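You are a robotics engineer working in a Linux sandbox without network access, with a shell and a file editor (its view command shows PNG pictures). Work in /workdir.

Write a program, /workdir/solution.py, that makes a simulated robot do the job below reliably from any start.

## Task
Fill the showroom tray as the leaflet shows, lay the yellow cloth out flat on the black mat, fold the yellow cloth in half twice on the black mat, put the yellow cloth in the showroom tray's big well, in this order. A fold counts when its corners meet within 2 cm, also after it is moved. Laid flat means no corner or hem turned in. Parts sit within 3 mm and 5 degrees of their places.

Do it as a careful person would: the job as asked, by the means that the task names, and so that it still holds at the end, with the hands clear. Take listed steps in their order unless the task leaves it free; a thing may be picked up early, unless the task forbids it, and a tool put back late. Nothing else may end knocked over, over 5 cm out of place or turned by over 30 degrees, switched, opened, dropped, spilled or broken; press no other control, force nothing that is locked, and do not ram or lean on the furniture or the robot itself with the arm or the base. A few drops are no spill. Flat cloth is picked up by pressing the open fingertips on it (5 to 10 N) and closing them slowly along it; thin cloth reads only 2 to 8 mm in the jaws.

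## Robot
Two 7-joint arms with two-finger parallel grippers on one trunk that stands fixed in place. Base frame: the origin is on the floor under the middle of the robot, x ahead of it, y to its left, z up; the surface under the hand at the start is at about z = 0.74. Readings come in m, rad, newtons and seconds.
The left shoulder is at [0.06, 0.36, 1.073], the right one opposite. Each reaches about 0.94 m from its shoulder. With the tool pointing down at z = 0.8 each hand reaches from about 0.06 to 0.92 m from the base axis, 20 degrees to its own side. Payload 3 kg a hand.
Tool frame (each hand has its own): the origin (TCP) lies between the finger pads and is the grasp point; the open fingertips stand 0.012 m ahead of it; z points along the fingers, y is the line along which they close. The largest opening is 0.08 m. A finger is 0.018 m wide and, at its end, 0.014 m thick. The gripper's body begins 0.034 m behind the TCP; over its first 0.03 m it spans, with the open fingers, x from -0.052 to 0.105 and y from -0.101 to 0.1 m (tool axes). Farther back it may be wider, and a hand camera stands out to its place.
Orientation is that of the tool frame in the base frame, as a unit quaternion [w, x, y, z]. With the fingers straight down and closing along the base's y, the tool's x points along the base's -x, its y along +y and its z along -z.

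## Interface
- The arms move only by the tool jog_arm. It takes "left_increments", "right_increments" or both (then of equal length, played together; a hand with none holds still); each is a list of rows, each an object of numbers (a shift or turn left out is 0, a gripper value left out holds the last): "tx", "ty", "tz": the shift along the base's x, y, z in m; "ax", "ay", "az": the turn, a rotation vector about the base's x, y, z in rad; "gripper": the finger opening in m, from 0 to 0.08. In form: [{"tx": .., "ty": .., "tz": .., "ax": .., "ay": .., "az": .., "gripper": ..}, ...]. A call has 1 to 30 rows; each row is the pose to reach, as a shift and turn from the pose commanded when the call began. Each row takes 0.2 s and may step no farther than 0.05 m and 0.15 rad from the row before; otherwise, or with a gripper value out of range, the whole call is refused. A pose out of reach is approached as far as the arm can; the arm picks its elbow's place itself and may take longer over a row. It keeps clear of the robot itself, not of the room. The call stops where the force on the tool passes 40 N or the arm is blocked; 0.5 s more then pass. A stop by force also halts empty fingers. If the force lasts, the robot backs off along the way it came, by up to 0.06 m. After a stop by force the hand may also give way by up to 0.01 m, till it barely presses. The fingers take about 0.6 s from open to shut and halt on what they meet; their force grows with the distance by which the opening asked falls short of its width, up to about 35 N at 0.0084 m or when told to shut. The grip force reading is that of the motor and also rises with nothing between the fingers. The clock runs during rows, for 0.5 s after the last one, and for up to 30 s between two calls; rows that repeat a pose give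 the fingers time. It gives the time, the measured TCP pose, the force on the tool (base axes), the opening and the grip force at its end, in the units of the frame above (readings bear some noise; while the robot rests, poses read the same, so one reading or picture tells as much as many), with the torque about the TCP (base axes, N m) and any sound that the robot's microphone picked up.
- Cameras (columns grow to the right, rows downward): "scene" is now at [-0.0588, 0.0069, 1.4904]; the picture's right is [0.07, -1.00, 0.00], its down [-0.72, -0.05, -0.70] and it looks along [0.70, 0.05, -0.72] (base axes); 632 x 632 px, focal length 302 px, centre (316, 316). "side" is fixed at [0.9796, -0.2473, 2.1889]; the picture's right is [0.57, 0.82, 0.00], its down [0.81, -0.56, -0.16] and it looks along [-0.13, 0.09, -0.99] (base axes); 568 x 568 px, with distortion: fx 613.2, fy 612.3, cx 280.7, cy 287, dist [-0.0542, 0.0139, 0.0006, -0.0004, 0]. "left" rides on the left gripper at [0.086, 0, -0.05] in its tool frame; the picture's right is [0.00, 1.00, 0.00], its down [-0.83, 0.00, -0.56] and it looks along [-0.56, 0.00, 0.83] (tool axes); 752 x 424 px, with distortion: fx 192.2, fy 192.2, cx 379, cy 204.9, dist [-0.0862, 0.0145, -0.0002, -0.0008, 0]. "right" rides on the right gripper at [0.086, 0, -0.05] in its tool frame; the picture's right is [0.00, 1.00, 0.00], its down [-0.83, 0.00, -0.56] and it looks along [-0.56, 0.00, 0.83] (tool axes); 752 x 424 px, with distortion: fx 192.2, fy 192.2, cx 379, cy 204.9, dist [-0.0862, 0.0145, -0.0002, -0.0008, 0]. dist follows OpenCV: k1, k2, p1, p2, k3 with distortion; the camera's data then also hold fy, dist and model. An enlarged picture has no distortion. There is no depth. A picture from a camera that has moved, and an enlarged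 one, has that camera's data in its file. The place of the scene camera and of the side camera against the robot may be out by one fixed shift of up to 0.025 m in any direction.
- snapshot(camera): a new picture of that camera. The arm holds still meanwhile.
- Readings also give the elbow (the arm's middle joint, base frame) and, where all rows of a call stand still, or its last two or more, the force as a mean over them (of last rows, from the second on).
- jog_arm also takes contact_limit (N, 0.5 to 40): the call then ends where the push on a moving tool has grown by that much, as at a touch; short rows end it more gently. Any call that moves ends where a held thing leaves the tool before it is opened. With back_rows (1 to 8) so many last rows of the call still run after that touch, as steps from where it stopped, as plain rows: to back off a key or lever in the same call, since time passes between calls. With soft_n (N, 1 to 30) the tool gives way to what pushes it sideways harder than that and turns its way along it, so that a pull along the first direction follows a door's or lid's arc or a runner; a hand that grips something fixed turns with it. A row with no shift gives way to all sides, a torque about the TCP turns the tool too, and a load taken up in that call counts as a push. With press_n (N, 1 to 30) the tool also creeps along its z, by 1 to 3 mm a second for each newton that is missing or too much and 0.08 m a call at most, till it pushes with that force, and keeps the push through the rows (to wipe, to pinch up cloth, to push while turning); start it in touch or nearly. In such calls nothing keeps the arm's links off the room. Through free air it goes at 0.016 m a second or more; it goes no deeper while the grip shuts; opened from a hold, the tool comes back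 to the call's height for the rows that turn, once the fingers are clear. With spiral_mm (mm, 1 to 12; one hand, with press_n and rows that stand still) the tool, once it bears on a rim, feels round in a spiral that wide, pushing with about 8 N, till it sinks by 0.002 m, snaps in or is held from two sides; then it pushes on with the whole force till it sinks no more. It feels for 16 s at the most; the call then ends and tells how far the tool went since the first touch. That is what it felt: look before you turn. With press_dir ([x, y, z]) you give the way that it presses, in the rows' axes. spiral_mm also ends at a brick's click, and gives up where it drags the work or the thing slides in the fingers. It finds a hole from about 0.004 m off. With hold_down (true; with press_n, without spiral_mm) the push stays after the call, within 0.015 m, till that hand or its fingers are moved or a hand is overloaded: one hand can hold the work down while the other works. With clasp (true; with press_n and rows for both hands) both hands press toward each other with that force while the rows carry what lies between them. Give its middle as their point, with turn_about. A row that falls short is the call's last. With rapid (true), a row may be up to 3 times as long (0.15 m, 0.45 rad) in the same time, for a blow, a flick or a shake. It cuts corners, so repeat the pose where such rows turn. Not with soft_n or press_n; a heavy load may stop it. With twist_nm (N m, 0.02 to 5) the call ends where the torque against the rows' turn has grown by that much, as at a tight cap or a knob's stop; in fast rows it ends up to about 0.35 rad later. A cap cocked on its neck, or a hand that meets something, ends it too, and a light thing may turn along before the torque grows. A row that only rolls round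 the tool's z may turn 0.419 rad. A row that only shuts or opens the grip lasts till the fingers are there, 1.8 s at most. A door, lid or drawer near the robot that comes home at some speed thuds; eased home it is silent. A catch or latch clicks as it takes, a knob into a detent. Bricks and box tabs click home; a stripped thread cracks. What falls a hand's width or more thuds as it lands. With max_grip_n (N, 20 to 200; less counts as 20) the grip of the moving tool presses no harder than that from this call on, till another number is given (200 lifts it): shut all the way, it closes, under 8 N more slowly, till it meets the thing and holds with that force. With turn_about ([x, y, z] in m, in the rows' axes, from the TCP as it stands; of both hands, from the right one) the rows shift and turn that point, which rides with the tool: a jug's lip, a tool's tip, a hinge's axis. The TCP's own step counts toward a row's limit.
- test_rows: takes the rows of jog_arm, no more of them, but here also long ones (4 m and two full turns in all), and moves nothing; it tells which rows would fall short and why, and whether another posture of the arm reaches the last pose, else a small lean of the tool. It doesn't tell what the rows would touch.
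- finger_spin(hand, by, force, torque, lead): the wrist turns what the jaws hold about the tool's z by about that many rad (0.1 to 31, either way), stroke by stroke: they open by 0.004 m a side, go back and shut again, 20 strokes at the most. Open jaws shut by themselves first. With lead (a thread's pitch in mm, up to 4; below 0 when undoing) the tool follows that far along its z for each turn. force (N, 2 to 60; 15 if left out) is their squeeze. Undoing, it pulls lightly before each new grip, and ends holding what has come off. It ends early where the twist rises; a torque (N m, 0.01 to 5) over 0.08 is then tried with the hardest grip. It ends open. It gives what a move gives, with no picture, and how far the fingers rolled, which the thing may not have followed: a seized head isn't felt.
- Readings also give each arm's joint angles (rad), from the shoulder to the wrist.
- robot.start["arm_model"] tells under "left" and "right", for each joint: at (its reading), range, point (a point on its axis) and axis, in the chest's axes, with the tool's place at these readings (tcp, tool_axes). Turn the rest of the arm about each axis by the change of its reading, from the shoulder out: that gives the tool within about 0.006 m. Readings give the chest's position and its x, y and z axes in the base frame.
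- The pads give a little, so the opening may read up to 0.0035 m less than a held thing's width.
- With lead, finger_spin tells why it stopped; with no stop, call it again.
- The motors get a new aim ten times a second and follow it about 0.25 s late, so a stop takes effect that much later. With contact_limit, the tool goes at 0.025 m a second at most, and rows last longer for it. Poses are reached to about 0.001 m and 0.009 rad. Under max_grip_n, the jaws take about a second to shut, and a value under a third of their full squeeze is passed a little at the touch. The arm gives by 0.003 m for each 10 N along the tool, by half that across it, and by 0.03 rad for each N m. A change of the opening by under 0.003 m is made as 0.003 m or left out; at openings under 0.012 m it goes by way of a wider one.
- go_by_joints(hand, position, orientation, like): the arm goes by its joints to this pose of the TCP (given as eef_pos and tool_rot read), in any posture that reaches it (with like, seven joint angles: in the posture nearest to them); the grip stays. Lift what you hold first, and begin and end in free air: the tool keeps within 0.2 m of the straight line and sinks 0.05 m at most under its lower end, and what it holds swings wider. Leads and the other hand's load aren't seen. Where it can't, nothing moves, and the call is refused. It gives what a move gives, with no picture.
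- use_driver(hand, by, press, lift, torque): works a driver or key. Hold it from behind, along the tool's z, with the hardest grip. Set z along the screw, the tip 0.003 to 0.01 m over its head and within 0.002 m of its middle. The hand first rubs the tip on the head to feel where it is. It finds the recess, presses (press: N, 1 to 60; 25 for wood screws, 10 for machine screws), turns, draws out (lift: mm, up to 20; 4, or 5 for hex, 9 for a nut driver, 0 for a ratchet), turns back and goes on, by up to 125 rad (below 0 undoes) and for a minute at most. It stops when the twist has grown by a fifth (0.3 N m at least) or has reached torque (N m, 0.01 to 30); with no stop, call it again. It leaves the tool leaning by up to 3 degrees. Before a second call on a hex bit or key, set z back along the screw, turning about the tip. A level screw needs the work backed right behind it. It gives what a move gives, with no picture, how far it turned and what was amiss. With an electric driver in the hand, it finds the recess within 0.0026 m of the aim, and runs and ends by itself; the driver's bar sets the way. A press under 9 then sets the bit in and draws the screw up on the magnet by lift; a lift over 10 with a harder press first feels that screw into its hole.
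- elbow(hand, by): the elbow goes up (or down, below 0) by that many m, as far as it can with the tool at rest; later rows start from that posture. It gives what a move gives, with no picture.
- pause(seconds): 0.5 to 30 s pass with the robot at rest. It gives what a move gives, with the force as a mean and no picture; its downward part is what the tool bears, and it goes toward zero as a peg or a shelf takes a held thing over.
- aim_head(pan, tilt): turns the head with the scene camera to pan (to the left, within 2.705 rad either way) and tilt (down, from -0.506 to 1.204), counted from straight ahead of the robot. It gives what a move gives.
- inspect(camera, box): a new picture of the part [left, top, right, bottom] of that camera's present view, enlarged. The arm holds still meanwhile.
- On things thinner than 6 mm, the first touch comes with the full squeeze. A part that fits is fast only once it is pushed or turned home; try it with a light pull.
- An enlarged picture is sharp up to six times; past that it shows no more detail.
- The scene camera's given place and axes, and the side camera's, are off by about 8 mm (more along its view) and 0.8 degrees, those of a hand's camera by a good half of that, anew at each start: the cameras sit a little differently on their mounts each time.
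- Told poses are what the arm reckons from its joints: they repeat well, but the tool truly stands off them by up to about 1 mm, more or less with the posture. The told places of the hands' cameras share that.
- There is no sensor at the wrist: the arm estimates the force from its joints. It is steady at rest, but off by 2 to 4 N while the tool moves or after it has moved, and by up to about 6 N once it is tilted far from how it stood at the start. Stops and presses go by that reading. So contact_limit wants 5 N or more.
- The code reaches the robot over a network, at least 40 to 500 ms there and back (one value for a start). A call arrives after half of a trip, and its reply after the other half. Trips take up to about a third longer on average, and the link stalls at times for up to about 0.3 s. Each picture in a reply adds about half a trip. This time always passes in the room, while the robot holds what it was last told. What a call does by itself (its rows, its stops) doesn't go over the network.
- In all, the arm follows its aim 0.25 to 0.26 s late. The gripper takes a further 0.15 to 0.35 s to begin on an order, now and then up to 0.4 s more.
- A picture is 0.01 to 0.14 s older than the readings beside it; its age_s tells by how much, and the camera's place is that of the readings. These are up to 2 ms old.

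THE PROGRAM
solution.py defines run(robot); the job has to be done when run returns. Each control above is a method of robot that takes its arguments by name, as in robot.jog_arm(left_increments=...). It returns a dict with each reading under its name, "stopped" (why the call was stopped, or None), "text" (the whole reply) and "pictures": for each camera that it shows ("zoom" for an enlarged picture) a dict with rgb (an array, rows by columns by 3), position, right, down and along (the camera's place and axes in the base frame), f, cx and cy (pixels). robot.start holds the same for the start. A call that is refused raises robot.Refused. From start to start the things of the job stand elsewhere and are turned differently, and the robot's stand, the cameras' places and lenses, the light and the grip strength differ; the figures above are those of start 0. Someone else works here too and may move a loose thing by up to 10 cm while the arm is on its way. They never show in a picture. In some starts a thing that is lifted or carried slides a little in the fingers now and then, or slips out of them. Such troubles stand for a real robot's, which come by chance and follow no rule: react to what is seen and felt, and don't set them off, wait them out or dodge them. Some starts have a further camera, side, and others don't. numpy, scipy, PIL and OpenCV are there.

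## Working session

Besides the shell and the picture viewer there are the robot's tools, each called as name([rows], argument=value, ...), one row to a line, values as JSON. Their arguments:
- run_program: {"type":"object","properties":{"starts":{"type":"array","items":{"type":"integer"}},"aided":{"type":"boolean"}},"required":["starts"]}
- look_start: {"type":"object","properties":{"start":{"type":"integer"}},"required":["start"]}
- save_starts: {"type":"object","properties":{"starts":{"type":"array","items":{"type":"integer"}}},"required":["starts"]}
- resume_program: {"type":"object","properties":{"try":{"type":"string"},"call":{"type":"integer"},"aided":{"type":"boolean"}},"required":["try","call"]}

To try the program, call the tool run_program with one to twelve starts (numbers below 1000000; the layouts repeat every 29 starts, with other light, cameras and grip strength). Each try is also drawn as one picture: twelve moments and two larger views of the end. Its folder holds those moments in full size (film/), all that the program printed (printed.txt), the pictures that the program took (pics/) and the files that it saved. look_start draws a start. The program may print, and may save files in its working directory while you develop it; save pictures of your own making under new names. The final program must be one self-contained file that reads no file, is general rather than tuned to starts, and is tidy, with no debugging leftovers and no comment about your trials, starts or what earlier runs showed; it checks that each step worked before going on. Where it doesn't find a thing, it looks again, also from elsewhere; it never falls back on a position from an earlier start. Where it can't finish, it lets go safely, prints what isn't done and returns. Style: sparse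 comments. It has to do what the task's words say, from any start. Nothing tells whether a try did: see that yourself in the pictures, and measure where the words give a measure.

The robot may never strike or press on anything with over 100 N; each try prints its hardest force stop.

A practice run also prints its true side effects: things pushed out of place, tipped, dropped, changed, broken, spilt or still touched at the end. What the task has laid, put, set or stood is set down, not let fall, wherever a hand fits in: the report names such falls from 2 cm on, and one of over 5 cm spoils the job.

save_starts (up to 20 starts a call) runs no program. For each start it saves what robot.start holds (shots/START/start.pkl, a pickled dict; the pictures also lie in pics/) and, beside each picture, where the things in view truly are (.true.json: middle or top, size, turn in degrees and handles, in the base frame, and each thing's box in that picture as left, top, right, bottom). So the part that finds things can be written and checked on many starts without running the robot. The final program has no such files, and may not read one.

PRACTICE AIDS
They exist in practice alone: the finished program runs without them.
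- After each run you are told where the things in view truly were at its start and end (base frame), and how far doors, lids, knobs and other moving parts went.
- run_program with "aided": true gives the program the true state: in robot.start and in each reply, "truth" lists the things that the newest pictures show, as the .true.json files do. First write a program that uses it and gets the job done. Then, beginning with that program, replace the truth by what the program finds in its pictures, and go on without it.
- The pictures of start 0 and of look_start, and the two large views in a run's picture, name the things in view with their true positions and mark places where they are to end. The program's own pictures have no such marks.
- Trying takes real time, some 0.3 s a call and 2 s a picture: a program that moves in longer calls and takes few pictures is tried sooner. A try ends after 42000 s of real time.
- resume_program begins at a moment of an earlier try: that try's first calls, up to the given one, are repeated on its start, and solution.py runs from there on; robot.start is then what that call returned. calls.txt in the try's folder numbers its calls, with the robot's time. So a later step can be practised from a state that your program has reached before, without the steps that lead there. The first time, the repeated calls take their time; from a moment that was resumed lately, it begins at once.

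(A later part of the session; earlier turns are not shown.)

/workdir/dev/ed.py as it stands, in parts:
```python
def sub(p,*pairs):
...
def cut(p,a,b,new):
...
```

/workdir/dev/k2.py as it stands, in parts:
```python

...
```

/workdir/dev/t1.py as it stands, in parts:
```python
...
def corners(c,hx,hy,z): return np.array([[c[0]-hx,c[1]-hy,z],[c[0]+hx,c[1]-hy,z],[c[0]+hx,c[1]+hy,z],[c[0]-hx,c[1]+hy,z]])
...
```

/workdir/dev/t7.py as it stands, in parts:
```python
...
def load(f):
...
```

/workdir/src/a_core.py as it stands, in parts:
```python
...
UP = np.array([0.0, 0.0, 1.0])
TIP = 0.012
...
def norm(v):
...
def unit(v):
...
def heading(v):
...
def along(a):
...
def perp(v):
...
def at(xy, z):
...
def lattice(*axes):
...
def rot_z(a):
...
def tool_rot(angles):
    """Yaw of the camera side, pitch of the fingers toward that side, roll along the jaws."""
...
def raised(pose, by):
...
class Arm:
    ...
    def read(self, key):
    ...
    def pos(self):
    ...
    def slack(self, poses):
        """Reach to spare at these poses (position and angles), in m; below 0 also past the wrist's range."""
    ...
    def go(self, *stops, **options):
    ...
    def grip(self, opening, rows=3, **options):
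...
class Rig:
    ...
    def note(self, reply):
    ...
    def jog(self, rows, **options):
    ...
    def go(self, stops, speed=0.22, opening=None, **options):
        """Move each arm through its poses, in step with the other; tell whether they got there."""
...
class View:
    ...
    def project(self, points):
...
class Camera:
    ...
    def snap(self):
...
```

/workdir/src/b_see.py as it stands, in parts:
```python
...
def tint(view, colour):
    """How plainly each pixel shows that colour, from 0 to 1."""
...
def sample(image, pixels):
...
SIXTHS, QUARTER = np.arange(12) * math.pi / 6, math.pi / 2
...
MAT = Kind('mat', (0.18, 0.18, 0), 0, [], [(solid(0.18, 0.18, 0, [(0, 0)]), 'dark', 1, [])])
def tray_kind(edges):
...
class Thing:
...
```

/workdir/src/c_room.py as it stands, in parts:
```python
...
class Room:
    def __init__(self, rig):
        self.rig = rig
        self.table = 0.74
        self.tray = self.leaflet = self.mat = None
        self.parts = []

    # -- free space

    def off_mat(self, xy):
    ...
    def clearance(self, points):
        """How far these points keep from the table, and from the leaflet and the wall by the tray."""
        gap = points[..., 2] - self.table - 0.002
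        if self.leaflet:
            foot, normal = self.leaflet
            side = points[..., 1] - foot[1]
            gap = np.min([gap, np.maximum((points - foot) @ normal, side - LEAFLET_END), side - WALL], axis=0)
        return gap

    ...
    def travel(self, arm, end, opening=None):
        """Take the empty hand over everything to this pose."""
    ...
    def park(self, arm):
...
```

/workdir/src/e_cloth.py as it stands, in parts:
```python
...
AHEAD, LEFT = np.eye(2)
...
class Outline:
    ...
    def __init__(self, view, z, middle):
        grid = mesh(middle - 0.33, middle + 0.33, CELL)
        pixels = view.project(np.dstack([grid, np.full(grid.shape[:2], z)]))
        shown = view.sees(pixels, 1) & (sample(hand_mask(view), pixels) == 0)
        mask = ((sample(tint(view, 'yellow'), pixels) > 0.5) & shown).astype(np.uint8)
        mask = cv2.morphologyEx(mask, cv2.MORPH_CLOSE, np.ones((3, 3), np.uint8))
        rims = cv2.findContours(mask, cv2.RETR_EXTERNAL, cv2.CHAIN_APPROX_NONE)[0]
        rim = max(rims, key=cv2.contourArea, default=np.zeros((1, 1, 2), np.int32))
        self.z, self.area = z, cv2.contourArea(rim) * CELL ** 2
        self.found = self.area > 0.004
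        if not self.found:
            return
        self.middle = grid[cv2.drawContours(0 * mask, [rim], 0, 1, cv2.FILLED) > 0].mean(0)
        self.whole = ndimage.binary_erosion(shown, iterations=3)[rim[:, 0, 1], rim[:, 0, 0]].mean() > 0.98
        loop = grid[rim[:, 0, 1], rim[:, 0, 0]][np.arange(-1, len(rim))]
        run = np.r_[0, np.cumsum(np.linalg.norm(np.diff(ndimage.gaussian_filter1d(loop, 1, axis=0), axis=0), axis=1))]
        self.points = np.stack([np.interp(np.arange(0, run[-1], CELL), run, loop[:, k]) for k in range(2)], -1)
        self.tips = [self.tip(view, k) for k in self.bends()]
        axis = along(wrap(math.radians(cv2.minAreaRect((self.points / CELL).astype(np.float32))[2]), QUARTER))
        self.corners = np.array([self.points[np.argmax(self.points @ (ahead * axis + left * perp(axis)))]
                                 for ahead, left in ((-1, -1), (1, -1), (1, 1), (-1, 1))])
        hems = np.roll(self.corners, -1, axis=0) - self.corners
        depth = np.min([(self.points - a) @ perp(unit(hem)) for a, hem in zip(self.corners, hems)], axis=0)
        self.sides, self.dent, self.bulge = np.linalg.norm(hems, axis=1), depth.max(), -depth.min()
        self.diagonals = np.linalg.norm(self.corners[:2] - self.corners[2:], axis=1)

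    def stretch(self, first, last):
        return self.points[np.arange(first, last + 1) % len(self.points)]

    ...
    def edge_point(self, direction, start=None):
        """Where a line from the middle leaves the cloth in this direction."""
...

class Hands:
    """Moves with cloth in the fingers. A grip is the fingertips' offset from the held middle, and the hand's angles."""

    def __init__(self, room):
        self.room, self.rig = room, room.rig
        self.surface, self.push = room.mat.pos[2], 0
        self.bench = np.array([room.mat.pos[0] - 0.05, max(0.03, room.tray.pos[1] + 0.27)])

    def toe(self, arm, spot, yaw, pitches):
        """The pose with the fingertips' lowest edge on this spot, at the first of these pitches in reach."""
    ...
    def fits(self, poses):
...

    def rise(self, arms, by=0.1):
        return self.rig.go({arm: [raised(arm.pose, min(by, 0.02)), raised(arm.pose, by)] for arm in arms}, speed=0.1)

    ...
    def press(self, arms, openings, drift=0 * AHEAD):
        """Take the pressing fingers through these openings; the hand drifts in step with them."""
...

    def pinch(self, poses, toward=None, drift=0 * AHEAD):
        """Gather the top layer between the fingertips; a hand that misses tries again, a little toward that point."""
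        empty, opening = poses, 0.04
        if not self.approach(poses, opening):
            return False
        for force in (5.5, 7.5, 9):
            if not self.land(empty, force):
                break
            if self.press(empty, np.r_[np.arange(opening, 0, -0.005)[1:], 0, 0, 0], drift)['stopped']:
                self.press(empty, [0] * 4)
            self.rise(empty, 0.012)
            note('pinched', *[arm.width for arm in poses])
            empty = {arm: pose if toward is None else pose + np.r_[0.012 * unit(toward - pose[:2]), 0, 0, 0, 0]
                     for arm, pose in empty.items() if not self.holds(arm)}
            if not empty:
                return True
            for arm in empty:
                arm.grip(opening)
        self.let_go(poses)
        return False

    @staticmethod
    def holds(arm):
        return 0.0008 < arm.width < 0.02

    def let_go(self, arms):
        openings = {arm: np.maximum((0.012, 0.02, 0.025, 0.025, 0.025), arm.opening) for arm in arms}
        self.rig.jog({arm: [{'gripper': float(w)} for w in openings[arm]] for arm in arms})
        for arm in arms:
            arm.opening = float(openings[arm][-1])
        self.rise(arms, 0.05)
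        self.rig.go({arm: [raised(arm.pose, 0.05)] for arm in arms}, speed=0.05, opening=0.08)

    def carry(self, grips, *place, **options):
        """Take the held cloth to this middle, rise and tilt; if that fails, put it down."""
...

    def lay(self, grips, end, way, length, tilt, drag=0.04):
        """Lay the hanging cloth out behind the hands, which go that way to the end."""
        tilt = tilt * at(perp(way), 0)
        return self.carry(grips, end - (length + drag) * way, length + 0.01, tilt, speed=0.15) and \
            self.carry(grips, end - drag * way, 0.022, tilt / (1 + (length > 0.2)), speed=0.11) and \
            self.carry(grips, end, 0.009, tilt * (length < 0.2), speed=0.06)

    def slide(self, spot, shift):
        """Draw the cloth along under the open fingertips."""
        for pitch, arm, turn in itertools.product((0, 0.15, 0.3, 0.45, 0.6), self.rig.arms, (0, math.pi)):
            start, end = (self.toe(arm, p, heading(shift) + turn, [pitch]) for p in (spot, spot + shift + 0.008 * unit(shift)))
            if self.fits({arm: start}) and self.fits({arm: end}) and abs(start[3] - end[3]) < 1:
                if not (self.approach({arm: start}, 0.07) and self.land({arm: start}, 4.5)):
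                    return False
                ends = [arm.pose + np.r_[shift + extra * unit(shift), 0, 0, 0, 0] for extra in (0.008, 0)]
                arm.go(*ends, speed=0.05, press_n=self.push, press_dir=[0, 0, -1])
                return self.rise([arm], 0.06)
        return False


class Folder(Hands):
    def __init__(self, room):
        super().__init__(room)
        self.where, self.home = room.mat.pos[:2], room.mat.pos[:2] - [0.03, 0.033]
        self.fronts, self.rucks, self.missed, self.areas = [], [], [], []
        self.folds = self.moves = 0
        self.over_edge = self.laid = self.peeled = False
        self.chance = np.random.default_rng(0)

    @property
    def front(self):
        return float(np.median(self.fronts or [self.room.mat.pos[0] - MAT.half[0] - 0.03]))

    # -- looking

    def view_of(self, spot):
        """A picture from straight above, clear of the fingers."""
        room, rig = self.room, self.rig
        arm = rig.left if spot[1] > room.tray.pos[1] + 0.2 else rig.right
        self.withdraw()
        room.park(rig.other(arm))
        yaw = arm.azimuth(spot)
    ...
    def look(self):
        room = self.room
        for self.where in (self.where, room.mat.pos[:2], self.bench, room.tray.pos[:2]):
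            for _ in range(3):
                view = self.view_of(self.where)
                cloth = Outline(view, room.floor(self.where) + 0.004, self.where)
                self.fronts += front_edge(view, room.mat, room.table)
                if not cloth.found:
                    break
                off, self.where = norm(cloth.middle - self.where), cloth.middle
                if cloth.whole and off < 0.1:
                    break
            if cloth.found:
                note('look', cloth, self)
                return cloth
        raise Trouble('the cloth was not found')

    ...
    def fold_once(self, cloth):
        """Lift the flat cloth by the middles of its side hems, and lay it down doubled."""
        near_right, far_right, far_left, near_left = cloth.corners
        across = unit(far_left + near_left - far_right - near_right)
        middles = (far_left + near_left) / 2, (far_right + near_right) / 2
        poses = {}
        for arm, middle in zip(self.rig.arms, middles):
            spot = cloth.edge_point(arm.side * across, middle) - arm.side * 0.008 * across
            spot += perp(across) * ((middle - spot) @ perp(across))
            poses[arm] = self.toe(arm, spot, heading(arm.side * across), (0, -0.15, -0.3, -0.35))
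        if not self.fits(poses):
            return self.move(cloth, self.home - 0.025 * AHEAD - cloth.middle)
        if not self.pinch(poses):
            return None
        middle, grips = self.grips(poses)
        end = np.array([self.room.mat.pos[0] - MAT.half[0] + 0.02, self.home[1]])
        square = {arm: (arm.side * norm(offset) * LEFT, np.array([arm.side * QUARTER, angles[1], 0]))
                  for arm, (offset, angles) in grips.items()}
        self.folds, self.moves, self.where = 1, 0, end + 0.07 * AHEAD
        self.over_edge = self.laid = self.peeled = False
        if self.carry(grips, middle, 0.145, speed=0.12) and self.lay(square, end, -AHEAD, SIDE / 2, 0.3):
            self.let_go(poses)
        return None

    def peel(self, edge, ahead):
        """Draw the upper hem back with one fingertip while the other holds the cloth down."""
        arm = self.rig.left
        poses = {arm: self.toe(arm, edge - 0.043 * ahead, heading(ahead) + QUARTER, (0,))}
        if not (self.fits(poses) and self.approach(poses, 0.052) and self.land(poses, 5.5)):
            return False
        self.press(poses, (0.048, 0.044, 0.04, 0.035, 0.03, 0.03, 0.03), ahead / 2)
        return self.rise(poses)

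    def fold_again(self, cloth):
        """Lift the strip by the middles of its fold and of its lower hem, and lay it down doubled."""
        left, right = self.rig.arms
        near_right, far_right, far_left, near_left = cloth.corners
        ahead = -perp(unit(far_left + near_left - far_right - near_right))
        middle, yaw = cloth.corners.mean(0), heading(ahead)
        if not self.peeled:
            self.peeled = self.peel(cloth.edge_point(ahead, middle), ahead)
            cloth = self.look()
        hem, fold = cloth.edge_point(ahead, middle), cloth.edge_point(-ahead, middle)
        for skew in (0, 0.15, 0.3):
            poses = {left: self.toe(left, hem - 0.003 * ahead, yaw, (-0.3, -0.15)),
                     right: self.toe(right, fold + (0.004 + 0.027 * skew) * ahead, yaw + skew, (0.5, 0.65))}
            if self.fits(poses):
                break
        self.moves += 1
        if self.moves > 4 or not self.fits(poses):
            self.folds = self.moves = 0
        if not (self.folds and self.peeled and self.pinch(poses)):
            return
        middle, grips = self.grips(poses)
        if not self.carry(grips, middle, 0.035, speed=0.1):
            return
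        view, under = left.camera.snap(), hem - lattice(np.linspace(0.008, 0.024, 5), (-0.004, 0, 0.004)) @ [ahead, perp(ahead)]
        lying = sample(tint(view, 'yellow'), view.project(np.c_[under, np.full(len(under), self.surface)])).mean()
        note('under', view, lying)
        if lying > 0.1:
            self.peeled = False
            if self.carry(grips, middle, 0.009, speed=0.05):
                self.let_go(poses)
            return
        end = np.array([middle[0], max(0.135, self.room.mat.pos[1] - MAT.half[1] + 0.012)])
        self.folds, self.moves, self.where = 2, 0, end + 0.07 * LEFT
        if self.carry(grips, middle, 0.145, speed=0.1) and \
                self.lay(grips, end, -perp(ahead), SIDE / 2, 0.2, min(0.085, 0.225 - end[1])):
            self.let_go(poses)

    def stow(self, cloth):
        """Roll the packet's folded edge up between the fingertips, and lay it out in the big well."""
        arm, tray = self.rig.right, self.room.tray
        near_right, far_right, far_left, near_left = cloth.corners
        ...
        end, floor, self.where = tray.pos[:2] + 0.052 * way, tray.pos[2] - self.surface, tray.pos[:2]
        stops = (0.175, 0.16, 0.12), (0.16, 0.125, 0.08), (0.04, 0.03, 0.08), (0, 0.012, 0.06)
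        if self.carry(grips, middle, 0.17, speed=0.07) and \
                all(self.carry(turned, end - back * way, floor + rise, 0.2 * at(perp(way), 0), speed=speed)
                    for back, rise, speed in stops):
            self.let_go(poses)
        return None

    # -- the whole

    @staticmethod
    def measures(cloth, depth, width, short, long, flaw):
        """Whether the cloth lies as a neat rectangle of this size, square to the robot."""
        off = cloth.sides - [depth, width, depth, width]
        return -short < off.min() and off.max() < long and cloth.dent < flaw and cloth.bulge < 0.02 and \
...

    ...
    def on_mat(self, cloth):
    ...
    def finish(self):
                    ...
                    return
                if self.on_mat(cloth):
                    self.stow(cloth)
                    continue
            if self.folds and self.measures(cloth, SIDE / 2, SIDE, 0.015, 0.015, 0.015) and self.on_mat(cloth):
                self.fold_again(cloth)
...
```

```bash
cd /workdir && cat dev/dbg.py dev/hooks.py dev/res.py dev/ed.py; cat dev/bases_data.py | cut -c1-200; ls runs | tail -30; nproc; free -g
```

```text
# ---- practice helpers
import pickle
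np.set_printoptions(precision=4, suppress=True, linewidth=170)
def truth(reply, name):
    return [t for t in reply.get('truth', []) if name in t['name']]
def say(tag, arm):
    print(tag, arm.rig.last['time_s'], arm.pos, np.round(arm.angles, 2), 'F', arm.read('ft_force'), 'w', arm.width, arm.rig.last['stopped'])
class Spy:
    """Keeps the newest truth."""
    def __init__(s, robot):
        s._r = robot; s.cloth = None; s.things = []; s.t = 0
        s._see(robot.start)
    def _see(s, r):
        if isinstance(r, dict) and r.get('time_s'): s.t = r['time_s']
        if isinstance(r, dict) and r.get('truth') and r.get('pictures'):
            s.things = r['truth']
            c = truth(r, 'cloth')
            if c: s.cloth = c[0]
    def __getattr__(s, k):
        v = getattr(s._r, k)
        if k in ('start', 'Refused'): return v
        def f(**kw):
            r = v(**kw); s._see(r)
            if k in ('jog_arm', 'go_by_joints', 'elbow'):
                ex = [l for l in r['text'].split('\n') if not l.startswith(('left_', 'right_', 'time_s', 'chest', 'head pan', 'left joints allow', 'right joints allow', 'stops so far', 'hardest press'))]
                if ex: print('   [%s]' % r['time_s'], ' | '.join(ex)[:300])
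            return r
        return f
    def own(s): return np.array(s.cloth['own_corners'])
    def tell(s, tag): print(tag, s.cloth['own_corners'], s.cloth['lies_open'], s.cloth['top_z'])
def pack_view(v, things=None):
    d = {k: x for k, x in vars(v).items() if k not in ('camera', 'tints', 'rgb', 'hidden')}
    d['png'] = cv2.imencode('.png', v.rgb)[1]; d['name'] = v.camera.name; d['mount'] = v.camera.mount.copy(); d['gain'] = v.camera.gain.copy(); d['things'] = things
    return d

VIEWS = []; SPY = []
def _hook(name):
    plain = getattr(Camera, name)
    def f(self, *a, **k):
        v = plain(self, *a, **k)
        import inspect as _i
        VIEWS.append((_i.stack()[1].function + '/' + _i.stack()[2].function + '@%.0f' % SPY[0].t, pack_view(v, SPY[0].things)))
        return v
    setattr(Camera, name, f)
_hook('snap'); _hook('zoom')
def true_of(part):
    c = [t for t in SPY[0].things if t['name'].endswith(part.kind.name) and (part.colour not in ORDER or t['name'].startswith(part.colour))]
    return min(c, key=lambda t: norm(np.array(t['centre']) - part.pos)) if c else None
def vs(part):
    t = true_of(part)
    if not t: return 'no truth s%.2f' % part.support
    return 'err %s yaw %.0f tilt %.0f/%s s%.2f' % (np.round((part.pos - t['centre']) * 1000, 1), 0 if part.kind.round else math.degrees(wrap(part.yaw - math.radians(t['yaw']))), math.degrees(math.acos(min(1, part.rot[2, 2]))), t.get('tilt'), part.support)
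def note(tag, *a):
    t = '%.0f' % SPY[0].t
    if tag == 'move':
        m = a[0]
        print(t, 'MOVE', m.arm.name, m.part, m.part.pos[:2], 'yaw %.1f' % m.hands[0][1][3], 'pitch', m.hands[0][1][4], m.hands[1][1][4], '->', m.hands[1][1][:4])
    elif tag == 'in hand':
        print(t, '  hand: shift', np.round((a[1].pos - a[0].pos) @ a[2].rot * 1000, 1), vs(a[1]), 'w', a[2].width, 'TRUE slide', true_of(a[0]) and np.round((true_of(a[0])['centre'] - a[0].pos) * 1000))
    elif tag == 'tray':
        w = [x for x in SPY[0].things if 'well' in x['name']]
        print(t, '  TRAY seen-old', np.round((a[0].pos - a[1].pos) * 1000, 1), 'yaw', round(a[0].yaw, 4), round(a[1].yaw, 4), 's%.2f' % a[0].support, 'seen-true', w and np.round((a[0].pos - w[0]['top']) * 1000, 1))
    elif tag == 'check':
        print(t, '  check', a[0], np.round(np.array(mismatch(*a)) * [1000, 57], 1), vs(a[0]))
    elif tag == 'set down':
        tr = true_of(a[0])
        print(t, '  down:', np.round(np.array(a[2]) * [1000, 57], 1), vs(a[0]), 'true-goal', tr and np.round((tr['centre'] - a[1].pos) * 1000, 1), tr and tr['yaw'])
    else:
        print(t, ' ', tag, *a)
def guarded(robot, job):
    import sys, traceback
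    robot = Spy(robot); SPY.append(robot); out = sys.stdout; sys.stdout = open('log.txt', 'w', buffering=1); end = 'ok'
    try:
        end = job(robot)
    except Exception as e:
        traceback.print_exc(file=sys.stdout); end = repr(e)[:200]
    sys.stdout = out; print(end)
    pickle.dump(VIEWS, open('views.pkl', 'wb'))
SHOTS = []
def shot(tag, room, c=None):
    c = room.mat.pos * [1, 0.5, 1] + [0, 0, 0.08] if c is None else c
    v = room.rig.head.zoom(cube(c, [0.2, 0.3, 0.14])); im = v.rgb[..., ::-1].copy()
    cv2.putText(im, '%s %.0f' % (tag, SPY[0].t), (5, 30), 0, 1.0, (0, 0, 255), 2); SHOTS.append(im); sheet()
    print('%.0f' % SPY[0].t, tag, np.round(SPY[0].own() * 1000).astype(int).tolist(), SPY[0].cloth['lies_open'], 'w', [a.width for a in room.rig.arms])
def top(tag, o, v=None):
    v = v or LAST[0]; c = o.middle; g = mesh(c - 0.22, c + 0.22, 0.0007)[::-1, ::-1]
    im = sample(v.rgb, v.project(np.dstack([g, np.full(g.shape[:2], 0.744)])))[..., ::-1].copy()
    f = lambda p: (int((c[1] + 0.22 - p[1]) / 0.0007), int((c[0] + 0.22 - p[0]) / 0.0007))
    for t in o.tips: cv2.line(im, f(t.pos), f(t.pos - 0.015 * t.inward), (0, 0, 255), 2); cv2.putText(im, '%.0f' % (t.merit * 10), f(t.pos - 0.025 * t.inward), 0, 0.7, (0, 0, 255), 2)
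    for k, p in enumerate(SPY[0].own()): cv2.circle(im, f(p), 7, (255, 0, 0), 2)
    cv2.putText(im, '%s %.0f%%' % (tag, 100 * o.area / 0.0729), (5, 30), 0, 1.0, (0, 0, 255), 2); SHOTS.append(im); sheet()
LAST = [None]
_oi = Outline.__init__
def _oi2(self, view, *a, **k): LAST[0] = view; _oi(self, view, *a, **k)
Outline.__init__ = _oi2
def sheet(w=250, cols=6):
    ims = []
    for i in SHOTS:
        k = w / max(i.shape[:2]); i = cv2.resize(i, None, fx=k, fy=k, interpolation=cv2.INTER_AREA)[:w, :w]
        ims.append(cv2.copyMakeBorder(i, 0, w - i.shape[0], 0, w - i.shape[1], 0))
    ims += [0 * ims[0]] * (-len(ims) % cols)
    cv2.imwrite('sheet.png', np.vstack([np.hstack(ims[k:k + cols]) for k in range(0, len(ims), cols)]))

def resumed(robot, base):
    """A Room for a resumed try, from the truth and the mounts that the base try found."""
    import os
    first = pickle.load(open('/workdir/shots/%d/start.pkl' % (base % 29), 'rb')) if False else None
    for k, v in BASES[base]['start'].items(): robot.start.setdefault(k, v)
    robot.start.setdefault('pictures', {})
    rig = Rig(robot); room = Room(rig); B = BASES[base]
    for arm in rig.arms:
        j = arm.read('joint angles'); want = arm.azimuth(arm.pos) + arm.side * (j[6] + math.pi)
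        arm.angles[0] = want + wrap(arm.angles[0] - want)
    for cam in (rig.head, rig.left.camera, rig.right.camera):
        cam.mount, cam.gain = map(np.array, B['cams'][cam.name])
    well = np.array(B['well']); room.tray = Thing(tray_kind([]), None, well); room.mat = Thing(MAT, None, well + [0.092, 0.575, -0.006])
    room.leaflet = np.array(B['leaflet'][0]), np.array(B['leaflet'][1])
    room.parts = [Thing(PACK, 'red', well, 0)]
    room.parts = [g for step in Filler(room).steps for g in step]
    for p in room.parts: p.placed = p
    return room
def sub(p,*pairs):
    s=open(p).read()
    for a,b in pairs:
        assert s.count(a)==1,(s.count(a),a)
        s=s.replace(a,b)
    open(p,'w').write(s)
def cut(p,a,b,new):
    s=open(p).read(); i=s.index(a); j=s.index(b,i); open(p,'w').write(s[:i]+new+s[j:])

BASES = {70: {'cams': {'right': ([-0.00097, -0.0035, 0.00431, -0.00532, 0.00052, 0.00029], [0.936, 1.011, 1.063]), 'left': ([-0.004005600000000001, -0.0003135, 0.0104225, -0.0031791000000000002, 0.000
045_start103
045_start104
045_start105
046_start101
047_start102
048_start116
048_start117
048_start118
048_start119
048_start122
048_start123
048_start125
048_start126
048_start131
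048_start132
048_start139
048_start141
049_start125
050_start125
051_start141
052_start141
053_start141
054_start141
055_start141
056_start141
057_start141
058_start141
059_start141
060_start141
061_start141
2
               total        used        free      shared  buff/cache   available
Mem:               3           0           3           0           0           3
Swap:              0           0           0
```

```bash
cd /workdir && for r in runs/04[3-9]_* runs/05*; do echo "$r $(stat -c '%y' $r/calls.txt | cut -c6-16) $(tail -n1 $r/calls.txt | cut -c1-60)"; done; cat src/d_tray.py | head -0; grep -h "TRAY FILLED" runs/048_*/log.txt
```

```text
runs/043_start75 01-01 00:00 325 705.4 s inspect
runs/044_start75 01-01 00:00 736 1805.8 s jog_arm
runs/045_start100 01-01 00:00 287 486.5 s snapshot
runs/045_start101 01-01 00:00 533 1130.7 s inspect
runs/045_start102 01-01 00:00 502 1037.3 s inspect
runs/045_start103 01-01 00:00 224 399.1 s inspect
runs/045_start104 01-01 00:00 559 1188.8 s inspect
runs/045_start105 01-01 00:00 632 1328.1 s inspect
runs/046_start101 01-01 00:00 431 857.6 s inspect
runs/047_start102 01-01 00:00 473 972.5 s inspect
runs/048_start116 01-01 00:00 679 1424.4 s inspect
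runs/048_start117 01-01 00:00 676 1152.1 s inspect
runs/048_start118 01-01 00:00 830 1502.6 s inspect
runs/048_start119 01-01 00:00 668 1553.8 s inspect
runs/048_start122 01-01 00:00 639 1397.0 s inspect
runs/048_start123 01-01 00:00 625 1497.7 s inspect
runs/048_start125 01-01 00:00 686 1474.7 s inspect
runs/048_start126 01-01 00:00 351 609.8 s inspect
runs/048_start131 01-01 00:00 659 1320.3 s inspect
runs/048_start132 01-01 00:00 633 1560.5 s inspect
runs/048_start139 01-01 00:00 313 519.5 s inspect
runs/048_start141 01-01 00:00 731 1516.7 s inspect
runs/049_start125 01-01 00:00 510 996.2 s jog_arm
runs/050_start125 01-01 00:00 536 1051.8 s inspect
runs/051_start141 01-01 00:00 729 1485.5 s inspect
runs/052_start141 01-01 00:00 738 1513.3 s inspect
runs/053_start141 01-01 00:00 916 1957.8 s inspect
runs/054_start141 01-01 00:00 815 1666.3 s snapshot
runs/055_start141 01-01 00:00 833 1705.4 s inspect
runs/056_start141 01-01 00:00 817 1667.0 s snapshot
runs/057_start141 01-01 00:00 835 1692.4 s inspect
runs/058_start141 01-01 00:00 841 1691.4 s test_rows
runs/059_start141 01-01 00:00 849 1724.8 s inspect
639 TRAY FILLED
708 TRAY FILLED
598 TRAY FILLED
548 TRAY FILLED
612 TRAY FILLED
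528 TRAY FILLED
512 TRAY FILLED
619 TRAY FILLED
611 TRAY FILLED
```

```bash
cd /workdir && grep -h "LOOK f1" runs/048_*/log.txt runs/053*/log.txt | cut -c1-170; cat runs/055*/log.txt | cut -c1-200; cat runs/059*/log.txt runs/060*/log.txt | cut -c1-200
```

```text
852 LOOK f1 53% at [628 207] sides [136 278 135 276] diag [308 309] dent 7 bulge 8 | open 0.5 gaps [  5 274   2 276 275 275] top 0.757
871 LOOK f1 52% at [628 207] sides [136 273 135 275] diag [305 306] dent 8 bulge 5 | open 0.5 gaps [  5 274   3 269 271 272] top 0.757
910 LOOK f1 49% at [625 207] sides [130 269 125 251] diag [291 288] dent 4 bulge 12 | open 0.46 gaps [ 16 268  14 241 254 255] top 0.765
1073 LOOK f1 54% at [627 208] sides [133 281 137 278] diag [313 308] dent 3 bulge 7 | open 0.51 gaps [  6 274   3 276 278 272] top 0.753
1097 LOOK f1 53% at [626 208] sides [134 277 136 275] diag [309 306] dent 5 bulge 6 | open 0.5 gaps [  4 274   6 269 275 268] top 0.755
1362 LOOK f1 51% at [630 207] sides [134 282 133 275] diag [310 308] dent 13 bulge 10 | open 0.49 gaps [  5 269  15 272 273 267] top 0.765
1380 LOOK f1 50% at [628 207] sides [136 279 133 274] diag [309 305] dent 13 bulge 5 | open 0.48 gaps [  9 264  16 271 271 263] top 0.765
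1404 LOOK f1 50% at [628 207] sides [135 279 133 276] diag [310 307] dent 12 bulge 4 | open 0.48 gaps [  9 264  16 271 271 263] top 0.765
1424 LOOK f1 50% at [629 207] sides [135 280 134 275] diag [310 307] dent 12 bulge 5 | open 0.48 gaps [  9 264  16 271 271 263] top 0.765
994 LOOK f1 54% at [677 204] sides [138 279 135 272] diag [307 308] dent 6 bulge 9 | open 0.51 gaps [274   5 270   6 276 268] top 0.751
1012 LOOK f1 53% at [676 205] sides [137 276 136 272] diag [307 305] dent 5 bulge 7 | open 0.51 gaps [274   5 265   9 274 265] top 0.752
1043 LOOK f1 49% at [674 206] sides [127 263 130 250] diag [288 285] dent 8 bulge 16 | open 0.47 gaps [265  17 237  15 251 251] top 0.765
1195 LOOK f1 54% at [676 205] sides [137 281 133 275] diag [308 310] dent 2 bulge 9 | open 0.51 gaps [274   5 271   4 275 270] top 0.749
1212 LOOK f1 53% at [675 205] sides [138 276 136 274] diag [308 307] dent 3 bulge 6 | open 0.51 gaps [274   5 266   7 273 267] top 0.753
1085 LOOK f1 55% at [678 110] sides [136 281 141 273] diag [314 305] dent 4 bulge 7 | open 0.51 gaps [271   8 274   9 279 266] top 0.751
1104 LOOK f1 54% at [677 109] sides [138 278 141 270] diag [308 306] dent 5 bulge 6 | open 0.5 gaps [265  11 274   7 276 263] top 0.757
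772 LOOK f1 54% at [628 158] sides [133 280 135 274] diag [310 306] dent 3 bulge 12 | open 0.5 gaps [273   4 273   4 277 269] top 0.75
791 LOOK f1 53% at [627 159] sides [138 276 137 271] diag [309 304] dent 5 bulge 5 | open 0.5 gaps [273   3 266  10 276 263] top 0.756
1378 LOOK f1 54% at [627 158] sides [137 280 139 278] diag [309 314] dent 3 bulge 6 | open 0.51 gaps [ 12 270   8 273 274 269] top 0.755
1397 LOOK f1 54% at [626 159] sides [137 276 139 277] diag [306 312] dent 3 bulge 5 | open 0.5 gaps [ 11 270   9 266 271 265] top 0.755
1011 LOOK f1 26% at [741 144] sides [201  46 166 146] diag [199 200] dent 28 bulge 21 | open 0.24 gaps [ 16 128  37 121 129 118] top 0.795
1410 LOOK f1 54% at [678 158] sides [137 278 137 275] diag [311 305] dent 5 bulge 9 | open 0.5 gaps [ 11 268  11 273 274 266] top 0.761
1431 LOOK f1 53% at [676 158] sides [137 277 137 272] diag [310 304] dent 6 bulge 7 | open 0.49 gaps [ 11 263  11 272 271 263] top 0.76
1453 LOOK f1 53% at [676 158] sides [136 277 140 271] diag [308 305] dent 7 bulge 6 | open 0.49 gaps [ 11 263  11 272 271 263] top 0.76
1474 LOOK f1 53% at [676 158] sides [135 276 138 273] diag [309 305] dent 5 bulge 6 | open 0.49 gaps [ 11 263  11 272 271 263] top 0.76
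1497 LOOK f1 53% at [676 158] sides [136 276 137 274] diag [309 305] dent 5 bulge 6 | open 0.49 gaps [ 11 263  11 272 271 263] top 0.76
926 LOOK f1 54% at [629 208] sides [135 280 136 273] diag [308 308] dent 3 bulge 9 | open 0.51 gaps [274   4 275   3 278 271] top 0.751
944 LOOK f1 53% at [628 208] sides [136 275 138 271] diag [304 307] dent 4 bulge 6 | open 0.51 gaps [266   8 275   1 274 267] top 0.756
861 LOOK f1 54% at [628 303] sides [136 281 136 272] diag [308 309] dent 6 bulge 9 | open 0.5 gaps [275   6 275   6 281 269] top 0.751
879 LOOK f1 53% at [627 304] sides [137 279 138 271] diag [309 306] dent 5 bulge 7 | open 0.5 gaps [275   4 269  10 279 265] top 0.755
922 LOOK f1 55% at [626 109] sides [138 278 137 274] diag [308 309] dent 2 bulge 8 | open 0.52 gaps [275   4 273   6 279 269] top 0.75
944 LOOK f1 54% at [625 109] sides [138 276 137 274] diag [309 306] dent 3 bulge 5 | open 0.52 gaps [274   1 266   9 275 265] top 0.755
1381 LOOK f1 54% at [626 108] sides [137 277 136 278] diag [309 310] dent 2 bulge 8 | open 0.52 gaps [  4 272   8 272 274 270] top 0.753
1403 LOOK f1 54% at [625 108] sides [138 276 136 273] diag [306 308] dent 3 bulge 6 | open 0.52 gaps [  5 272  11 265 271 266] top 0.754
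1571 LOOK f1 54% at [628 107] sides [136 279 135 270] diag [304 307] dent 7 bulge 10 | open 0.5 gaps [272   3 274  13 275 271] top 0.755
1589 LOOK f1 53% at [626 107] sides [137 275 136 269] diag [304 305] dent 8 bulge 6 | open 0.5 gaps [264   8 273  11 272 265] top 0.758
1958 LOOK f1 51% at [630 104] sides [137 277 133 272] diag [306 306] dent 22 bulge 9 | open 0.48 gaps [  5 271   9 270 273 268] top 0.768
1576 LOOK f1 54% at [628 106] sides [135 279 135 272] diag [305 308] dent 6 bulge 10 | open 0.51 gaps [273   2 274  12 275 272] top 0.753
1595 LOOK f1 53% at [626 106] sides [136 275 134 271] diag [304 306] dent 5 bulge 7 | open 0.51 gaps [268   5 274  11 273 269] top 0.755
receded 3.3419283830304596
1595    peeled [[685, -29, 751], [692, 239, 744], [692, 244, 743], [693, -30, 743]] max 274
    pinched 0.0019 0.0019 | 6:7.9/0.4 6:6.6/-0.5,6.2/0.2
1617    35 [[683, -4, 751], [699, 215, 744], [700, 222, 743], [694, -5, 743]] max 227
1619    hang [[680, 100, 765], [695, 124, 775], [697, 122, 763], [692, 108, 762]] max 30
1622    lay [[683, 310, 765], [697, 346, 778], [702, 334, 768], [692, 315, 764]] max 41
1624    lay [[682, 278, 742], [698, 299, 748], [702, 300, 743], [692, 297, 748]] max 30
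1627    lay [[687, 270, 743], [699, 280, 745], [701, 282, 743], [693, 283, 744]] max 18
1629    lay [[685, 252, 743], [696, 248, 747], [699, 254, 746], [690, 259, 747]] max 14
1644 LOOK f2 28% at [629 191] sides [126 140 149 128] diag [189 194] dent 2 bulge 11 | open 0.27 gaps [13  8 11 10 16 13] top 0.769
1644    packet [[685, 252, 743], [697, 249, 746], [700, 256, 745], [690, 260, 745]] max 16
stow pose [ 0.6301  0.138   0.7575 -3.1194  0.     -0.05  ] True
1657    landed [[685, 252, 743], [697, 250, 746], [700, 256, 745], [690, 260, 745]] max 16
['6:4.2/-1.0']
1659    35 [[685, 252, 743], [698, 247, 747], [700, 255, 745], [690, 260, 746]] max 15
 1659.0 [0.6305 0.1448 0.7559] [-3.12 -0.   -0.05] F [0.0, -4.0, 5.6] w 0.0346 None
1661    25 [[685, 252, 743], [698, 248, 746], [700, 255, 745], [690, 260, 745]] max 15
 1661.1 [0.6297 0.1504 0.7561] [-3.12 -0.   -0.05] F [-0.1, -3.2, 4.7] w 0.0247 None
1663    15 [[687, 253, 743], [700, 248, 746], [702, 255, 744], [693, 261, 745]] max 15
 1663.2 [0.6306 0.1551 0.7563] [-3.12 -0.   -0.06] F [-0.2, -4.3, 7.9] w 0.0154 None
1665    2 [[688, 253, 743], [700, 251, 745], [703, 259, 743], [693, 265, 743]] max 16
 1665.3 [0.6298 0.1635 0.7567] [-3.12 -0.   -0.05] F [1.7, -3.0, 6.1] w 0.0024 None
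  width 0.0024
1667    held [[688, 253, 743], [700, 251, 745], [703, 259, 743], [693, 265, 743]] max 16
1670    up [[666, 160, 786], [681, 189, 817], [681, 181, 804], [665, 170, 786]] max 45
1677    stow [[764, -481, 781], [796, -489, 816], [789, -489, 802], [773, -474, 781]] max 48
1679    stow [[743, -482, 748], [779, -489, 780], [772, -489, 767], [762, -472, 759]] max 49
1682    stow [[723, -480, 771], [712, -502, 758], [722, -502, 762], [720, -471, 783]] max 41
1684    stow [[707, -478, 752], [680, -501, 750], [692, -503, 749], [709, -471, 763]] max 44
1704 LOOK f2 29% at [ 634 -431] sides [146 131 137 131] diag [196 189] dent 1 bulge 23 | open 0.27 gaps [35 11 39 13 29 44] top 0.771
1704    end [[707, -478, 752], [681, -502, 750], [692, -503, 749], [710, -471, 763]] max 44
1638 LOOK f2 27% at [628 193] sides [134 132 137 135] diag [186 194] dent 1 bulge 13 | open 0.25 gaps [14  4 11  6 18  8] top 0.77
fronts [np.float64(0.5078863339077428)] edge [0.5559 0.1925]
1665 LOOK f2 31% at [578 188] sides [142 108 179 131] diag [187 211] dent 1 bulge 33 | open 0.29 gaps [65  9 56 13 60 61] top 0.774
fronts [np.float64(0.5078863339077428), np.float64(0.5098863339077429)] edge [0.4985 0.1883]
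1665    slid [[668, 209, 743], [625, 258, 746], [634, 258, 743], [666, 214, 755]] max 65
True True True [ 0.4996  0.1879  0.7532 -1.5708  0.      0.8957] [ 0.4995  0.1883  0.7535 -1.5708  0.      0.9   ] [1.326, 0.953, -0.41, 1.669, -1.304, 0.482, 0.749] [0.165, -0.0759, 1.195]
1680    open [[668, 209, 743], [625, 258, 746], [634, 258, 743], [666, 214, 755]] max 65
1680    open [[668, 209, 743], [625, 258, 746], [634, 258, 743], [666, 214, 755]] max 65
1683    29.8 [[668, 209, 743], [625, 258, 746], [634, 258, 743], [666, 214, 755]] max 65
 1683.0 [0.4994 0.1879 0.7533] [-1.57  0.    0.9 ] F [0.0, -1.3, -2.2] w 0.0298 None
1685    13.9 [[668, 209, 743], [625, 258, 746], [634, 258, 743], [667, 214, 755]] max 65
 1685.1 [0.4994 0.1879 0.7533] [-1.57  0.    0.9 ] F [0.0, -1.4, -2.2] w 0.0139 None
1688    1.7 [[668, 209, 743], [625, 259, 746], [634, 259, 743], [667, 214, 755]] max 66
 1687.5 [0.4996 0.188  0.7537] [-1.57 -0.    0.9 ] F [0.5, -1.2, -0.4] w 0.0017 None
1692    up [[635, 181, 743], [558, 232, 775], [546, 234, 775], [636, 185, 753]] max 108
1692    up [[635, 181, 743], [558, 234, 775], [547, 235, 775], [636, 185, 753]] max 108
1702    stow [[754, -296, 741], [773, -467, 769], [767, -480, 769], [754, -293, 749]] max 189
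1703    stow [[754, -295, 741], [764, -477, 748], [754, -489, 752], [755, -293, 751]] max 196
1706    stow [[757, -298, 741], [737, -447, 761], [737, -514, 766], [759, -300, 748]] max 218
1708    stow [[761, -327, 746], [707, -462, 749], [679, -510, 749], [758, -326, 784]] max 203
1724 LOOK f2 31% at [ 678 -407] sides [113 216  85 181] diag [245 190] dent 10 bulge 25 | open 0.28 gaps [145  56 203  40 200 149] top 0.796
1724    end [[762, -328, 743], [707, -462, 749], [679, -510, 749], [759, -327, 783]] max 203
1638 LOOK f2 27% at [628 193] sides [134 132 137 135] diag [186 194] dent 1 bulge 13 | open 0.25 gaps [14  4 11  6 18  8] top 0.77
1650    landed [[685, 244, 743], [698, 253, 744], [700, 255, 743], [690, 248, 743]] max 19
['6:6.6/0.9']
  width 0.0019
1660    held [[686, 237, 743], [699, 244, 744], [701, 251, 743], [690, 241, 743]] max 21
1663    tow [[684, 137, 743], [697, 145, 744], [699, 152, 743], [689, 142, 743]] max 21
1663    tow [[684, 137, 743], [697, 145, 744], [699, 152, 743], [689, 142, 743]] max 21
gap [0.0165]
1670    tow [[692, -182, 741], [705, -174, 742], [706, -167, 741], [696, -177, 741]] max 21
1670    tow [[692, -182, 741], [705, -174, 742], [706, -167, 741], [696, -177, 741]] max 21
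gap [0.0146]
1672    tow [[690, -230, 741], [700, -227, 743], [705, -214, 741], [694, -225, 741]] max 22
1672    tow [[690, -230, 741], [700, -227, 743], [705, -214, 741], [694, -225, 741]] max 22
gap [0.0285]
1675    tow [[692, -330, 743], [703, -306, 748], [706, -293, 741], [694, -311, 743]] max 40
1675    tow [[692, -330, 743], [703, -306, 748], [706, -293, 741], [694, -311, 743]] max 40
gap [0.0185]
1677    tow [[694, -370, 749], [701, -351, 768], [701, -337, 776], [690, -349, 751]] max 43
gap [0.0092]
1679    tow [[693, -400, 749], [701, -377, 751], [701, -359, 749], [690, -378, 749]] max 42
1689 LOOK f2 29% at [ 637 -438] sides [142 122 132 141] diag [193 186] dent 5 bulge 26 | open 0.27 gaps [25 17 22 22 42 11] top 0.776
1689    end [[693, -400, 749], [701, -376, 751], [701, -359, 749], [690, -378, 749]] max 42
```

```bash
cd /workdir && ls shots | head -3; cp -r src dev/src_061; cat > /tmp/e1.py <<'EOF'
import sys; sys.path.insert(0,'dev')
from ed import *
p='src/e_cloth.py'
sub(p,
("""        self.diagonals = np.linalg.norm(self.corners[:2] - self.corners[2:], axis=1)
""","""        self.diagonals = np.linalg.norm(self.corners[:2] - self.corners[2:], axis=1)
        self.across = unit(hems[1] - hems[3])
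        self.ahead = -perp(self.across)
"""),
("""    def pinch(self, poses, toward=None, drift=0 * AHEAD):""","""    def pinch(self, poses, toward=None, opening=0.04):"""),
("""        empty, opening = poses, 0.04
""","""        empty = poses
"""),
("""0, 0, 0], drift)['stopped']""","""0, 0, 0])['stopped']"""),
("""    def lay(self, grips, end, way, length, tilt, drag=0.04):""","""    def lay(self, grips, end, way, length, tilt):"""),
("""end - (length + drag) * way""","""end - (length + 0.04) * way"""),
("""end - drag * way""","""end - 0.04 * way"""),
("""        self.fronts, self.rucks, self.missed, self.areas = [], [], [], []""","""        self.rucks, self.missed, self.areas = [], [], []"""),
("""
    @property
    def front(self):
        return float(np.median(self.fronts or [self.room.mat.pos[0] - MAT.half[0] - 0.03]))
""",""),
("self.fronts += front_edge","room.fronts += front_edge"),
("""        near_right, far_right, far_left, near_left = cloth.corners
        across = unit(far_left + near_left - far_right - near_right)
        middles = (far_left + near_left) / 2, (far_right + near_right) / 2
        poses = {}
        for arm, middle in zip(self.rig.arms, middles):
""","""        across, poses = cloth.across, {}
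        for arm, middle in zip(self.rig.arms, (cloth.corners[2:].mean(0), cloth.corners[:2].mean(0))):
"""),
("""        self.press(poses, (0.048, 0.044, 0.04, 0.035, 0.03, 0.03, 0.03), ahead / 2)""","""        self.press(poses, (0.0483, 0.0447, 0.041, 0.041, 0.041), ahead / 2)"""),
)
s=open(p).read().replace('self.front','self.room.front'); open(p,'w').write(s)
cut(p,"    def fold_again","    # -- the whole",'''    def fold_again(self, cloth):
        """Lift the strip by the middles of its fold and of its lower hem, turn it, and lay it down doubled."""
        left, right = self.rig.arms
        middle, ahead, yaw = cloth.corners.mean(0) - 0.0035 * cloth.across, cloth.ahead, heading(cloth.ahead)
        hem = cloth.edge_point(ahead, middle)
        for _ in range(3 * (not self.peeled)):
            self.peeled = self.peel(hem, ahead)
            cloth = self.look()
            hem, before = cloth.edge_point(ahead, middle), hem
            note('receded', round((before - hem) @ ahead * 1000, 1))
            if (before - hem) @ ahead < 0.0045:
                break
        fold = cloth.edge_point(-ahead, middle)
        for skew, pitch in ((0, -0.35), (0, -0.5), (0.15, -0.5), (0.3, -0.5), (0.3, -0.6)):
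            poses = {left: self.toe(left, hem - 0.003 * ahead, yaw, (-0.3, -0.15)),
                     right: self.toe(right, fold + (0.004 + 0.027 * skew) * ahead, yaw + math.pi + skew, [pitch])}
            if self.fits(poses):
                break
        self.moves += 1
        if self.moves > 4 or not self.fits(poses):
            self.folds = self.moves = 0
        if not (self.folds and self.peeled and self.pinch(poses)):
            return
        middle, grips = self.grips(poses)
        if not self.carry(grips, middle, 0.035, speed=0.1):
            return
        view, under = left.camera.snap(), hem - lattice(np.linspace(0.008, 0.024, 5), (-0.004, 0, 0.004)) @ [ahead, perp(ahead)]
        lying = sample(tint(view, 'yellow'), view.project(np.c_[under, np.full(len(under), self.surface)])).mean()
        note('under', view, lying)
        if lying > 0.1:
            self.peeled = False
            if self.carry(grips, middle, 0.009, speed=0.05):
                self.let_go(poses)
            return
        end = self.room.mat.pos[:2] - [MAT.half[0] - 0.014, 0.095]
        self.folds, self.moves, self.where = 2, 0, end + 0.07 * AHEAD
        turn = QUARTER - heading(grips[left][0])
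        if all(self.carry(self.turned(grips, part * turn), middle + part * (end + 0.2 * AHEAD - middle), 0.15, speed=0.1)
               for part in np.linspace(0, 1, 4)) and self.lay_folded(self.turned(grips, turn), end, -AHEAD, ON_MAT):
            self.let_go(poses)

    def tow(self, cloth):
        """Draw the packet along by its folded edge, till that stands out over the table's edge."""
        arm, edge = self.rig.right, cloth.edge_point(-cloth.ahead)
        poses = {arm: self.toe(arm, edge + 0.004 * cloth.ahead, heading(-cloth.ahead), (-0.3, -0.4))}
        self.moves += 1
        if self.fits(poses) and self.pinch(poses, opening=0.032):
            middle, grips = self.grips(poses)
            shift = (self.room.front - OVERHANG - edge[0]) * cloth.ahead
            self.where = cloth.middle + shift
            if self.carry(grips, middle + shift, 0.01, speed=0.05):
                self.let_go(poses)

    def stow(self, cloth):
        """Take all layers of the packet where it overhangs, and lay it out in the big well."""
        room, arm, tray = self.room, self.rig.right, self.room.tray
        angles = np.array([-QUARTER, 0, 0.9])
        fingers = np.r_[tool_rot(angles)[:, 2], 0, 0, 0]
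        pose = np.r_[room.front, cloth.corners[[0, 3], 1].mean(), room.table + 0.006, angles] - TIP * fingers
        back = pose - 0.04 * fingers
        self.moves += 1
        room.park(self.rig.left)
        if not room.travel(arm, np.r_[back[:3] + 0.12 * UP, -QUARTER, 0, 0], 0.07):
            return
        if arm.go(raised(back, 0.1)) and arm.go(back, speed=0.08) and arm.go(pose, speed=0.04, contact_limit=10):
            self.rig.jog({arm: [{'gripper': float(w)} for w in np.r_[np.arange(0.06, 0, -0.0075), 0, 0, 0]]}, max_grip_n=200)
            arm.opening = 0
        note('clamped', arm.width)
        if not self.holds(arm):
            arm.grip(0.07)
            arm.go(back, raised(back, 0.1), speed=0.08)
            return
        middle, grips = self.grips([arm])
        way = -along(tray.yaw)
        upright, turned = ({arm: (0 * way, np.array([yaw, 0, 0]))} for yaw in (-QUARTER, tray.yaw - 3 * QUARTER))
        self.where = tray.pos[:2]
        if self.carry(grips, middle, 0.04, speed=0.05) and self.carry(upright, middle + 0.06 * AHEAD, 0.17, speed=0.07) and \\
                self.lay_folded(turned, tray.pos[:2] + 0.052 * way, way, IN_WELL):
            self.let_go([arm])

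''')
sub(p,
("""    def slide(self, spot, shift):""",'''    def lay_folded(self, grips, end, way, slope):
        """Lay the doubled cloth out behind the hands, which come down this slope."""
        return all(self.carry(grips, end - back * way, rise, 0.2 * at(perp(way), 0), speed=speed) for back, rise, speed in slope)

    def slide(self, spot, shift):'''),
("""    def rise(self, arms, by=0.1):""",'''    @staticmethod
    def turned(grips, by):
        return {arm: (rot_z(by)[:2, :2] @ offset, angles + [by, 0, 0]) for arm, (offset, angles) in grips.items()}

    def rise(self, arms, by=0.1):'''),
("""class Hands:
""","""# ways down for laying folded cloth: distance from the end, rise over the mat, speed
ON_MAT = (0.135, 0.115, 0.08), (0.03, 0.022, 0.1), (0, 0.009, 0.06)
IN_WELL = (0.175, 0.166, 0.1), (0.16, 0.131, 0.08), (0.04, 0.036, 0.08), (0, 0.018, 0.06)
OVERHANG = 0.02


class Hands:
"""),
("""                if self.on_mat(cloth):
                    self.stow(cloth)
                    continue
""","""                self.folded = self.folded or self.on_mat(cloth)
                if self.folded and self.moves < 5 and self.room.off_mat(cloth.middle) < 0.03:
                    overhang = self.room.front - cloth.edge_point(-cloth.ahead)[0]
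                    (self.stow if overhang > 0.004 else self.tow)(cloth)
                    continue
"""),
("""        self.over_edge = self.laid = self.peeled = False
        self.chance""","""        self.over_edge = self.laid = self.peeled = self.folded = False
        self.chance"""),
("""        self.over_edge = self.laid = self.peeled = False
        if self.carry""","""        self.over_edge = self.laid = self.peeled = self.folded = False
        if self.carry"""),
)
sub('src/c_room.py',
("""        self.parts = []

    # -- free space
""","""        self.parts, self.fronts = [], []

    # -- free space

    @property
    def front(self):
        \"\"\"How far ahead the table begins.\"\"\"
        return float(np.median(self.fronts or [self.mat.pos[0] - MAT.half[0] - 0.04]))
"""),
("""        if self.leaflet:
            foot, normal""","""        if self.fronts:
            gap = np.maximum(gap, self.front - 0.01 - points[..., 0])
        if self.leaflet:
            foot, normal"""))
sub('dev/k2.py',('F.front','room.front'))
EOF
python3 /tmp/e1.py; cat > /tmp/r1.py <<'EOF'
import glob
src=''.join(open(f).read() for f in sorted(glob.glob('src/*.py')))+open('dev/bases_data.py').read()
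exec(src)
import pickle
np.set_printoptions(precision=3,suppress=True)
class R: start=pickle.load(open(sorted(glob.glob('shots/*/start.pkl'))[0],'rb'))
rig=Rig(R); room=Room(rig)
for mx,my in ((0.73,0.14),(0.73,0.24),(0.73,0.29),(0.73,0.34),(0.78,0.14),(0.78,0.19),(0.78,0.24)):
    well=np.array([mx-0.092,my-0.575,0.748]); room.tray = Thing(tray_kind([]), None, well); room.mat = Thing(MAT, None, well + [0.092, 0.575, -0.006]); room.fronts=[mx-0.22]
    F=Folder(room); r=rig.right; fold=np.array([mx-0.172,my-0.0365]); out=[]
    for skew,pitch in ((0, -0.35), (0, -0.5), (0.15, -0.5), (0.3, -0.5), (0.3, -0.6)):
        p=F.toe(r,fold+(0.004+0.027*skew)*AHEAD,math.pi+skew,[pitch]); out.append((None if p is None else round(float(r.slack(p)),3), F.fits({r:p})))
    p=F.toe(r,np.array([mx-0.168,my-0.095]),math.pi,(-0.3,-0.4))
    print(mx,my,out,p, F.fits({r:p}))
EOF
python3 /tmp/r1.py
```

```text
0
1
10
0.73 0.14 [(0.151, True), (0.164, True), (0.168, True), (0.17, True), (0.178, True)] [ 0.567  0.045  0.757 -3.142 -0.3    0.   ] True
0.73 0.24 [(0.078, True), (0.09, True), (0.096, True), (0.099, True), (0.107, True)] [ 0.567  0.145  0.757 -3.142 -0.3    0.   ] True
0.73 0.29 [(0.039, True), (0.051, True), (0.057, True), (0.061, True), (0.07, True)] [ 0.567  0.195  0.757 -3.142 -0.3    0.   ] True
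0.73 0.34 [(None, False), (0.011, True), (0.017, True), (0.022, True), (0.03, True)] [ 0.567  0.245  0.757 -3.142 -0.3    0.   ] True
0.78 0.14 [(0.116, True), (0.13, True), (0.134, True), (0.135, True), (0.143, True)] [ 0.617  0.045  0.757 -3.142 -0.3    0.   ] True
0.78 0.19 [(0.082, True), (0.096, True), (0.1, True), (0.102, True), (0.111, True)] [ 0.617  0.095  0.757 -3.142 -0.3    0.   ] True
0.78 0.24 [(0.047, True), (0.06, True), (0.065, True), (0.067, True), (0.076, True)] [ 0.617  0.145  0.757 -3.142 -0.3    0.   ] True
```

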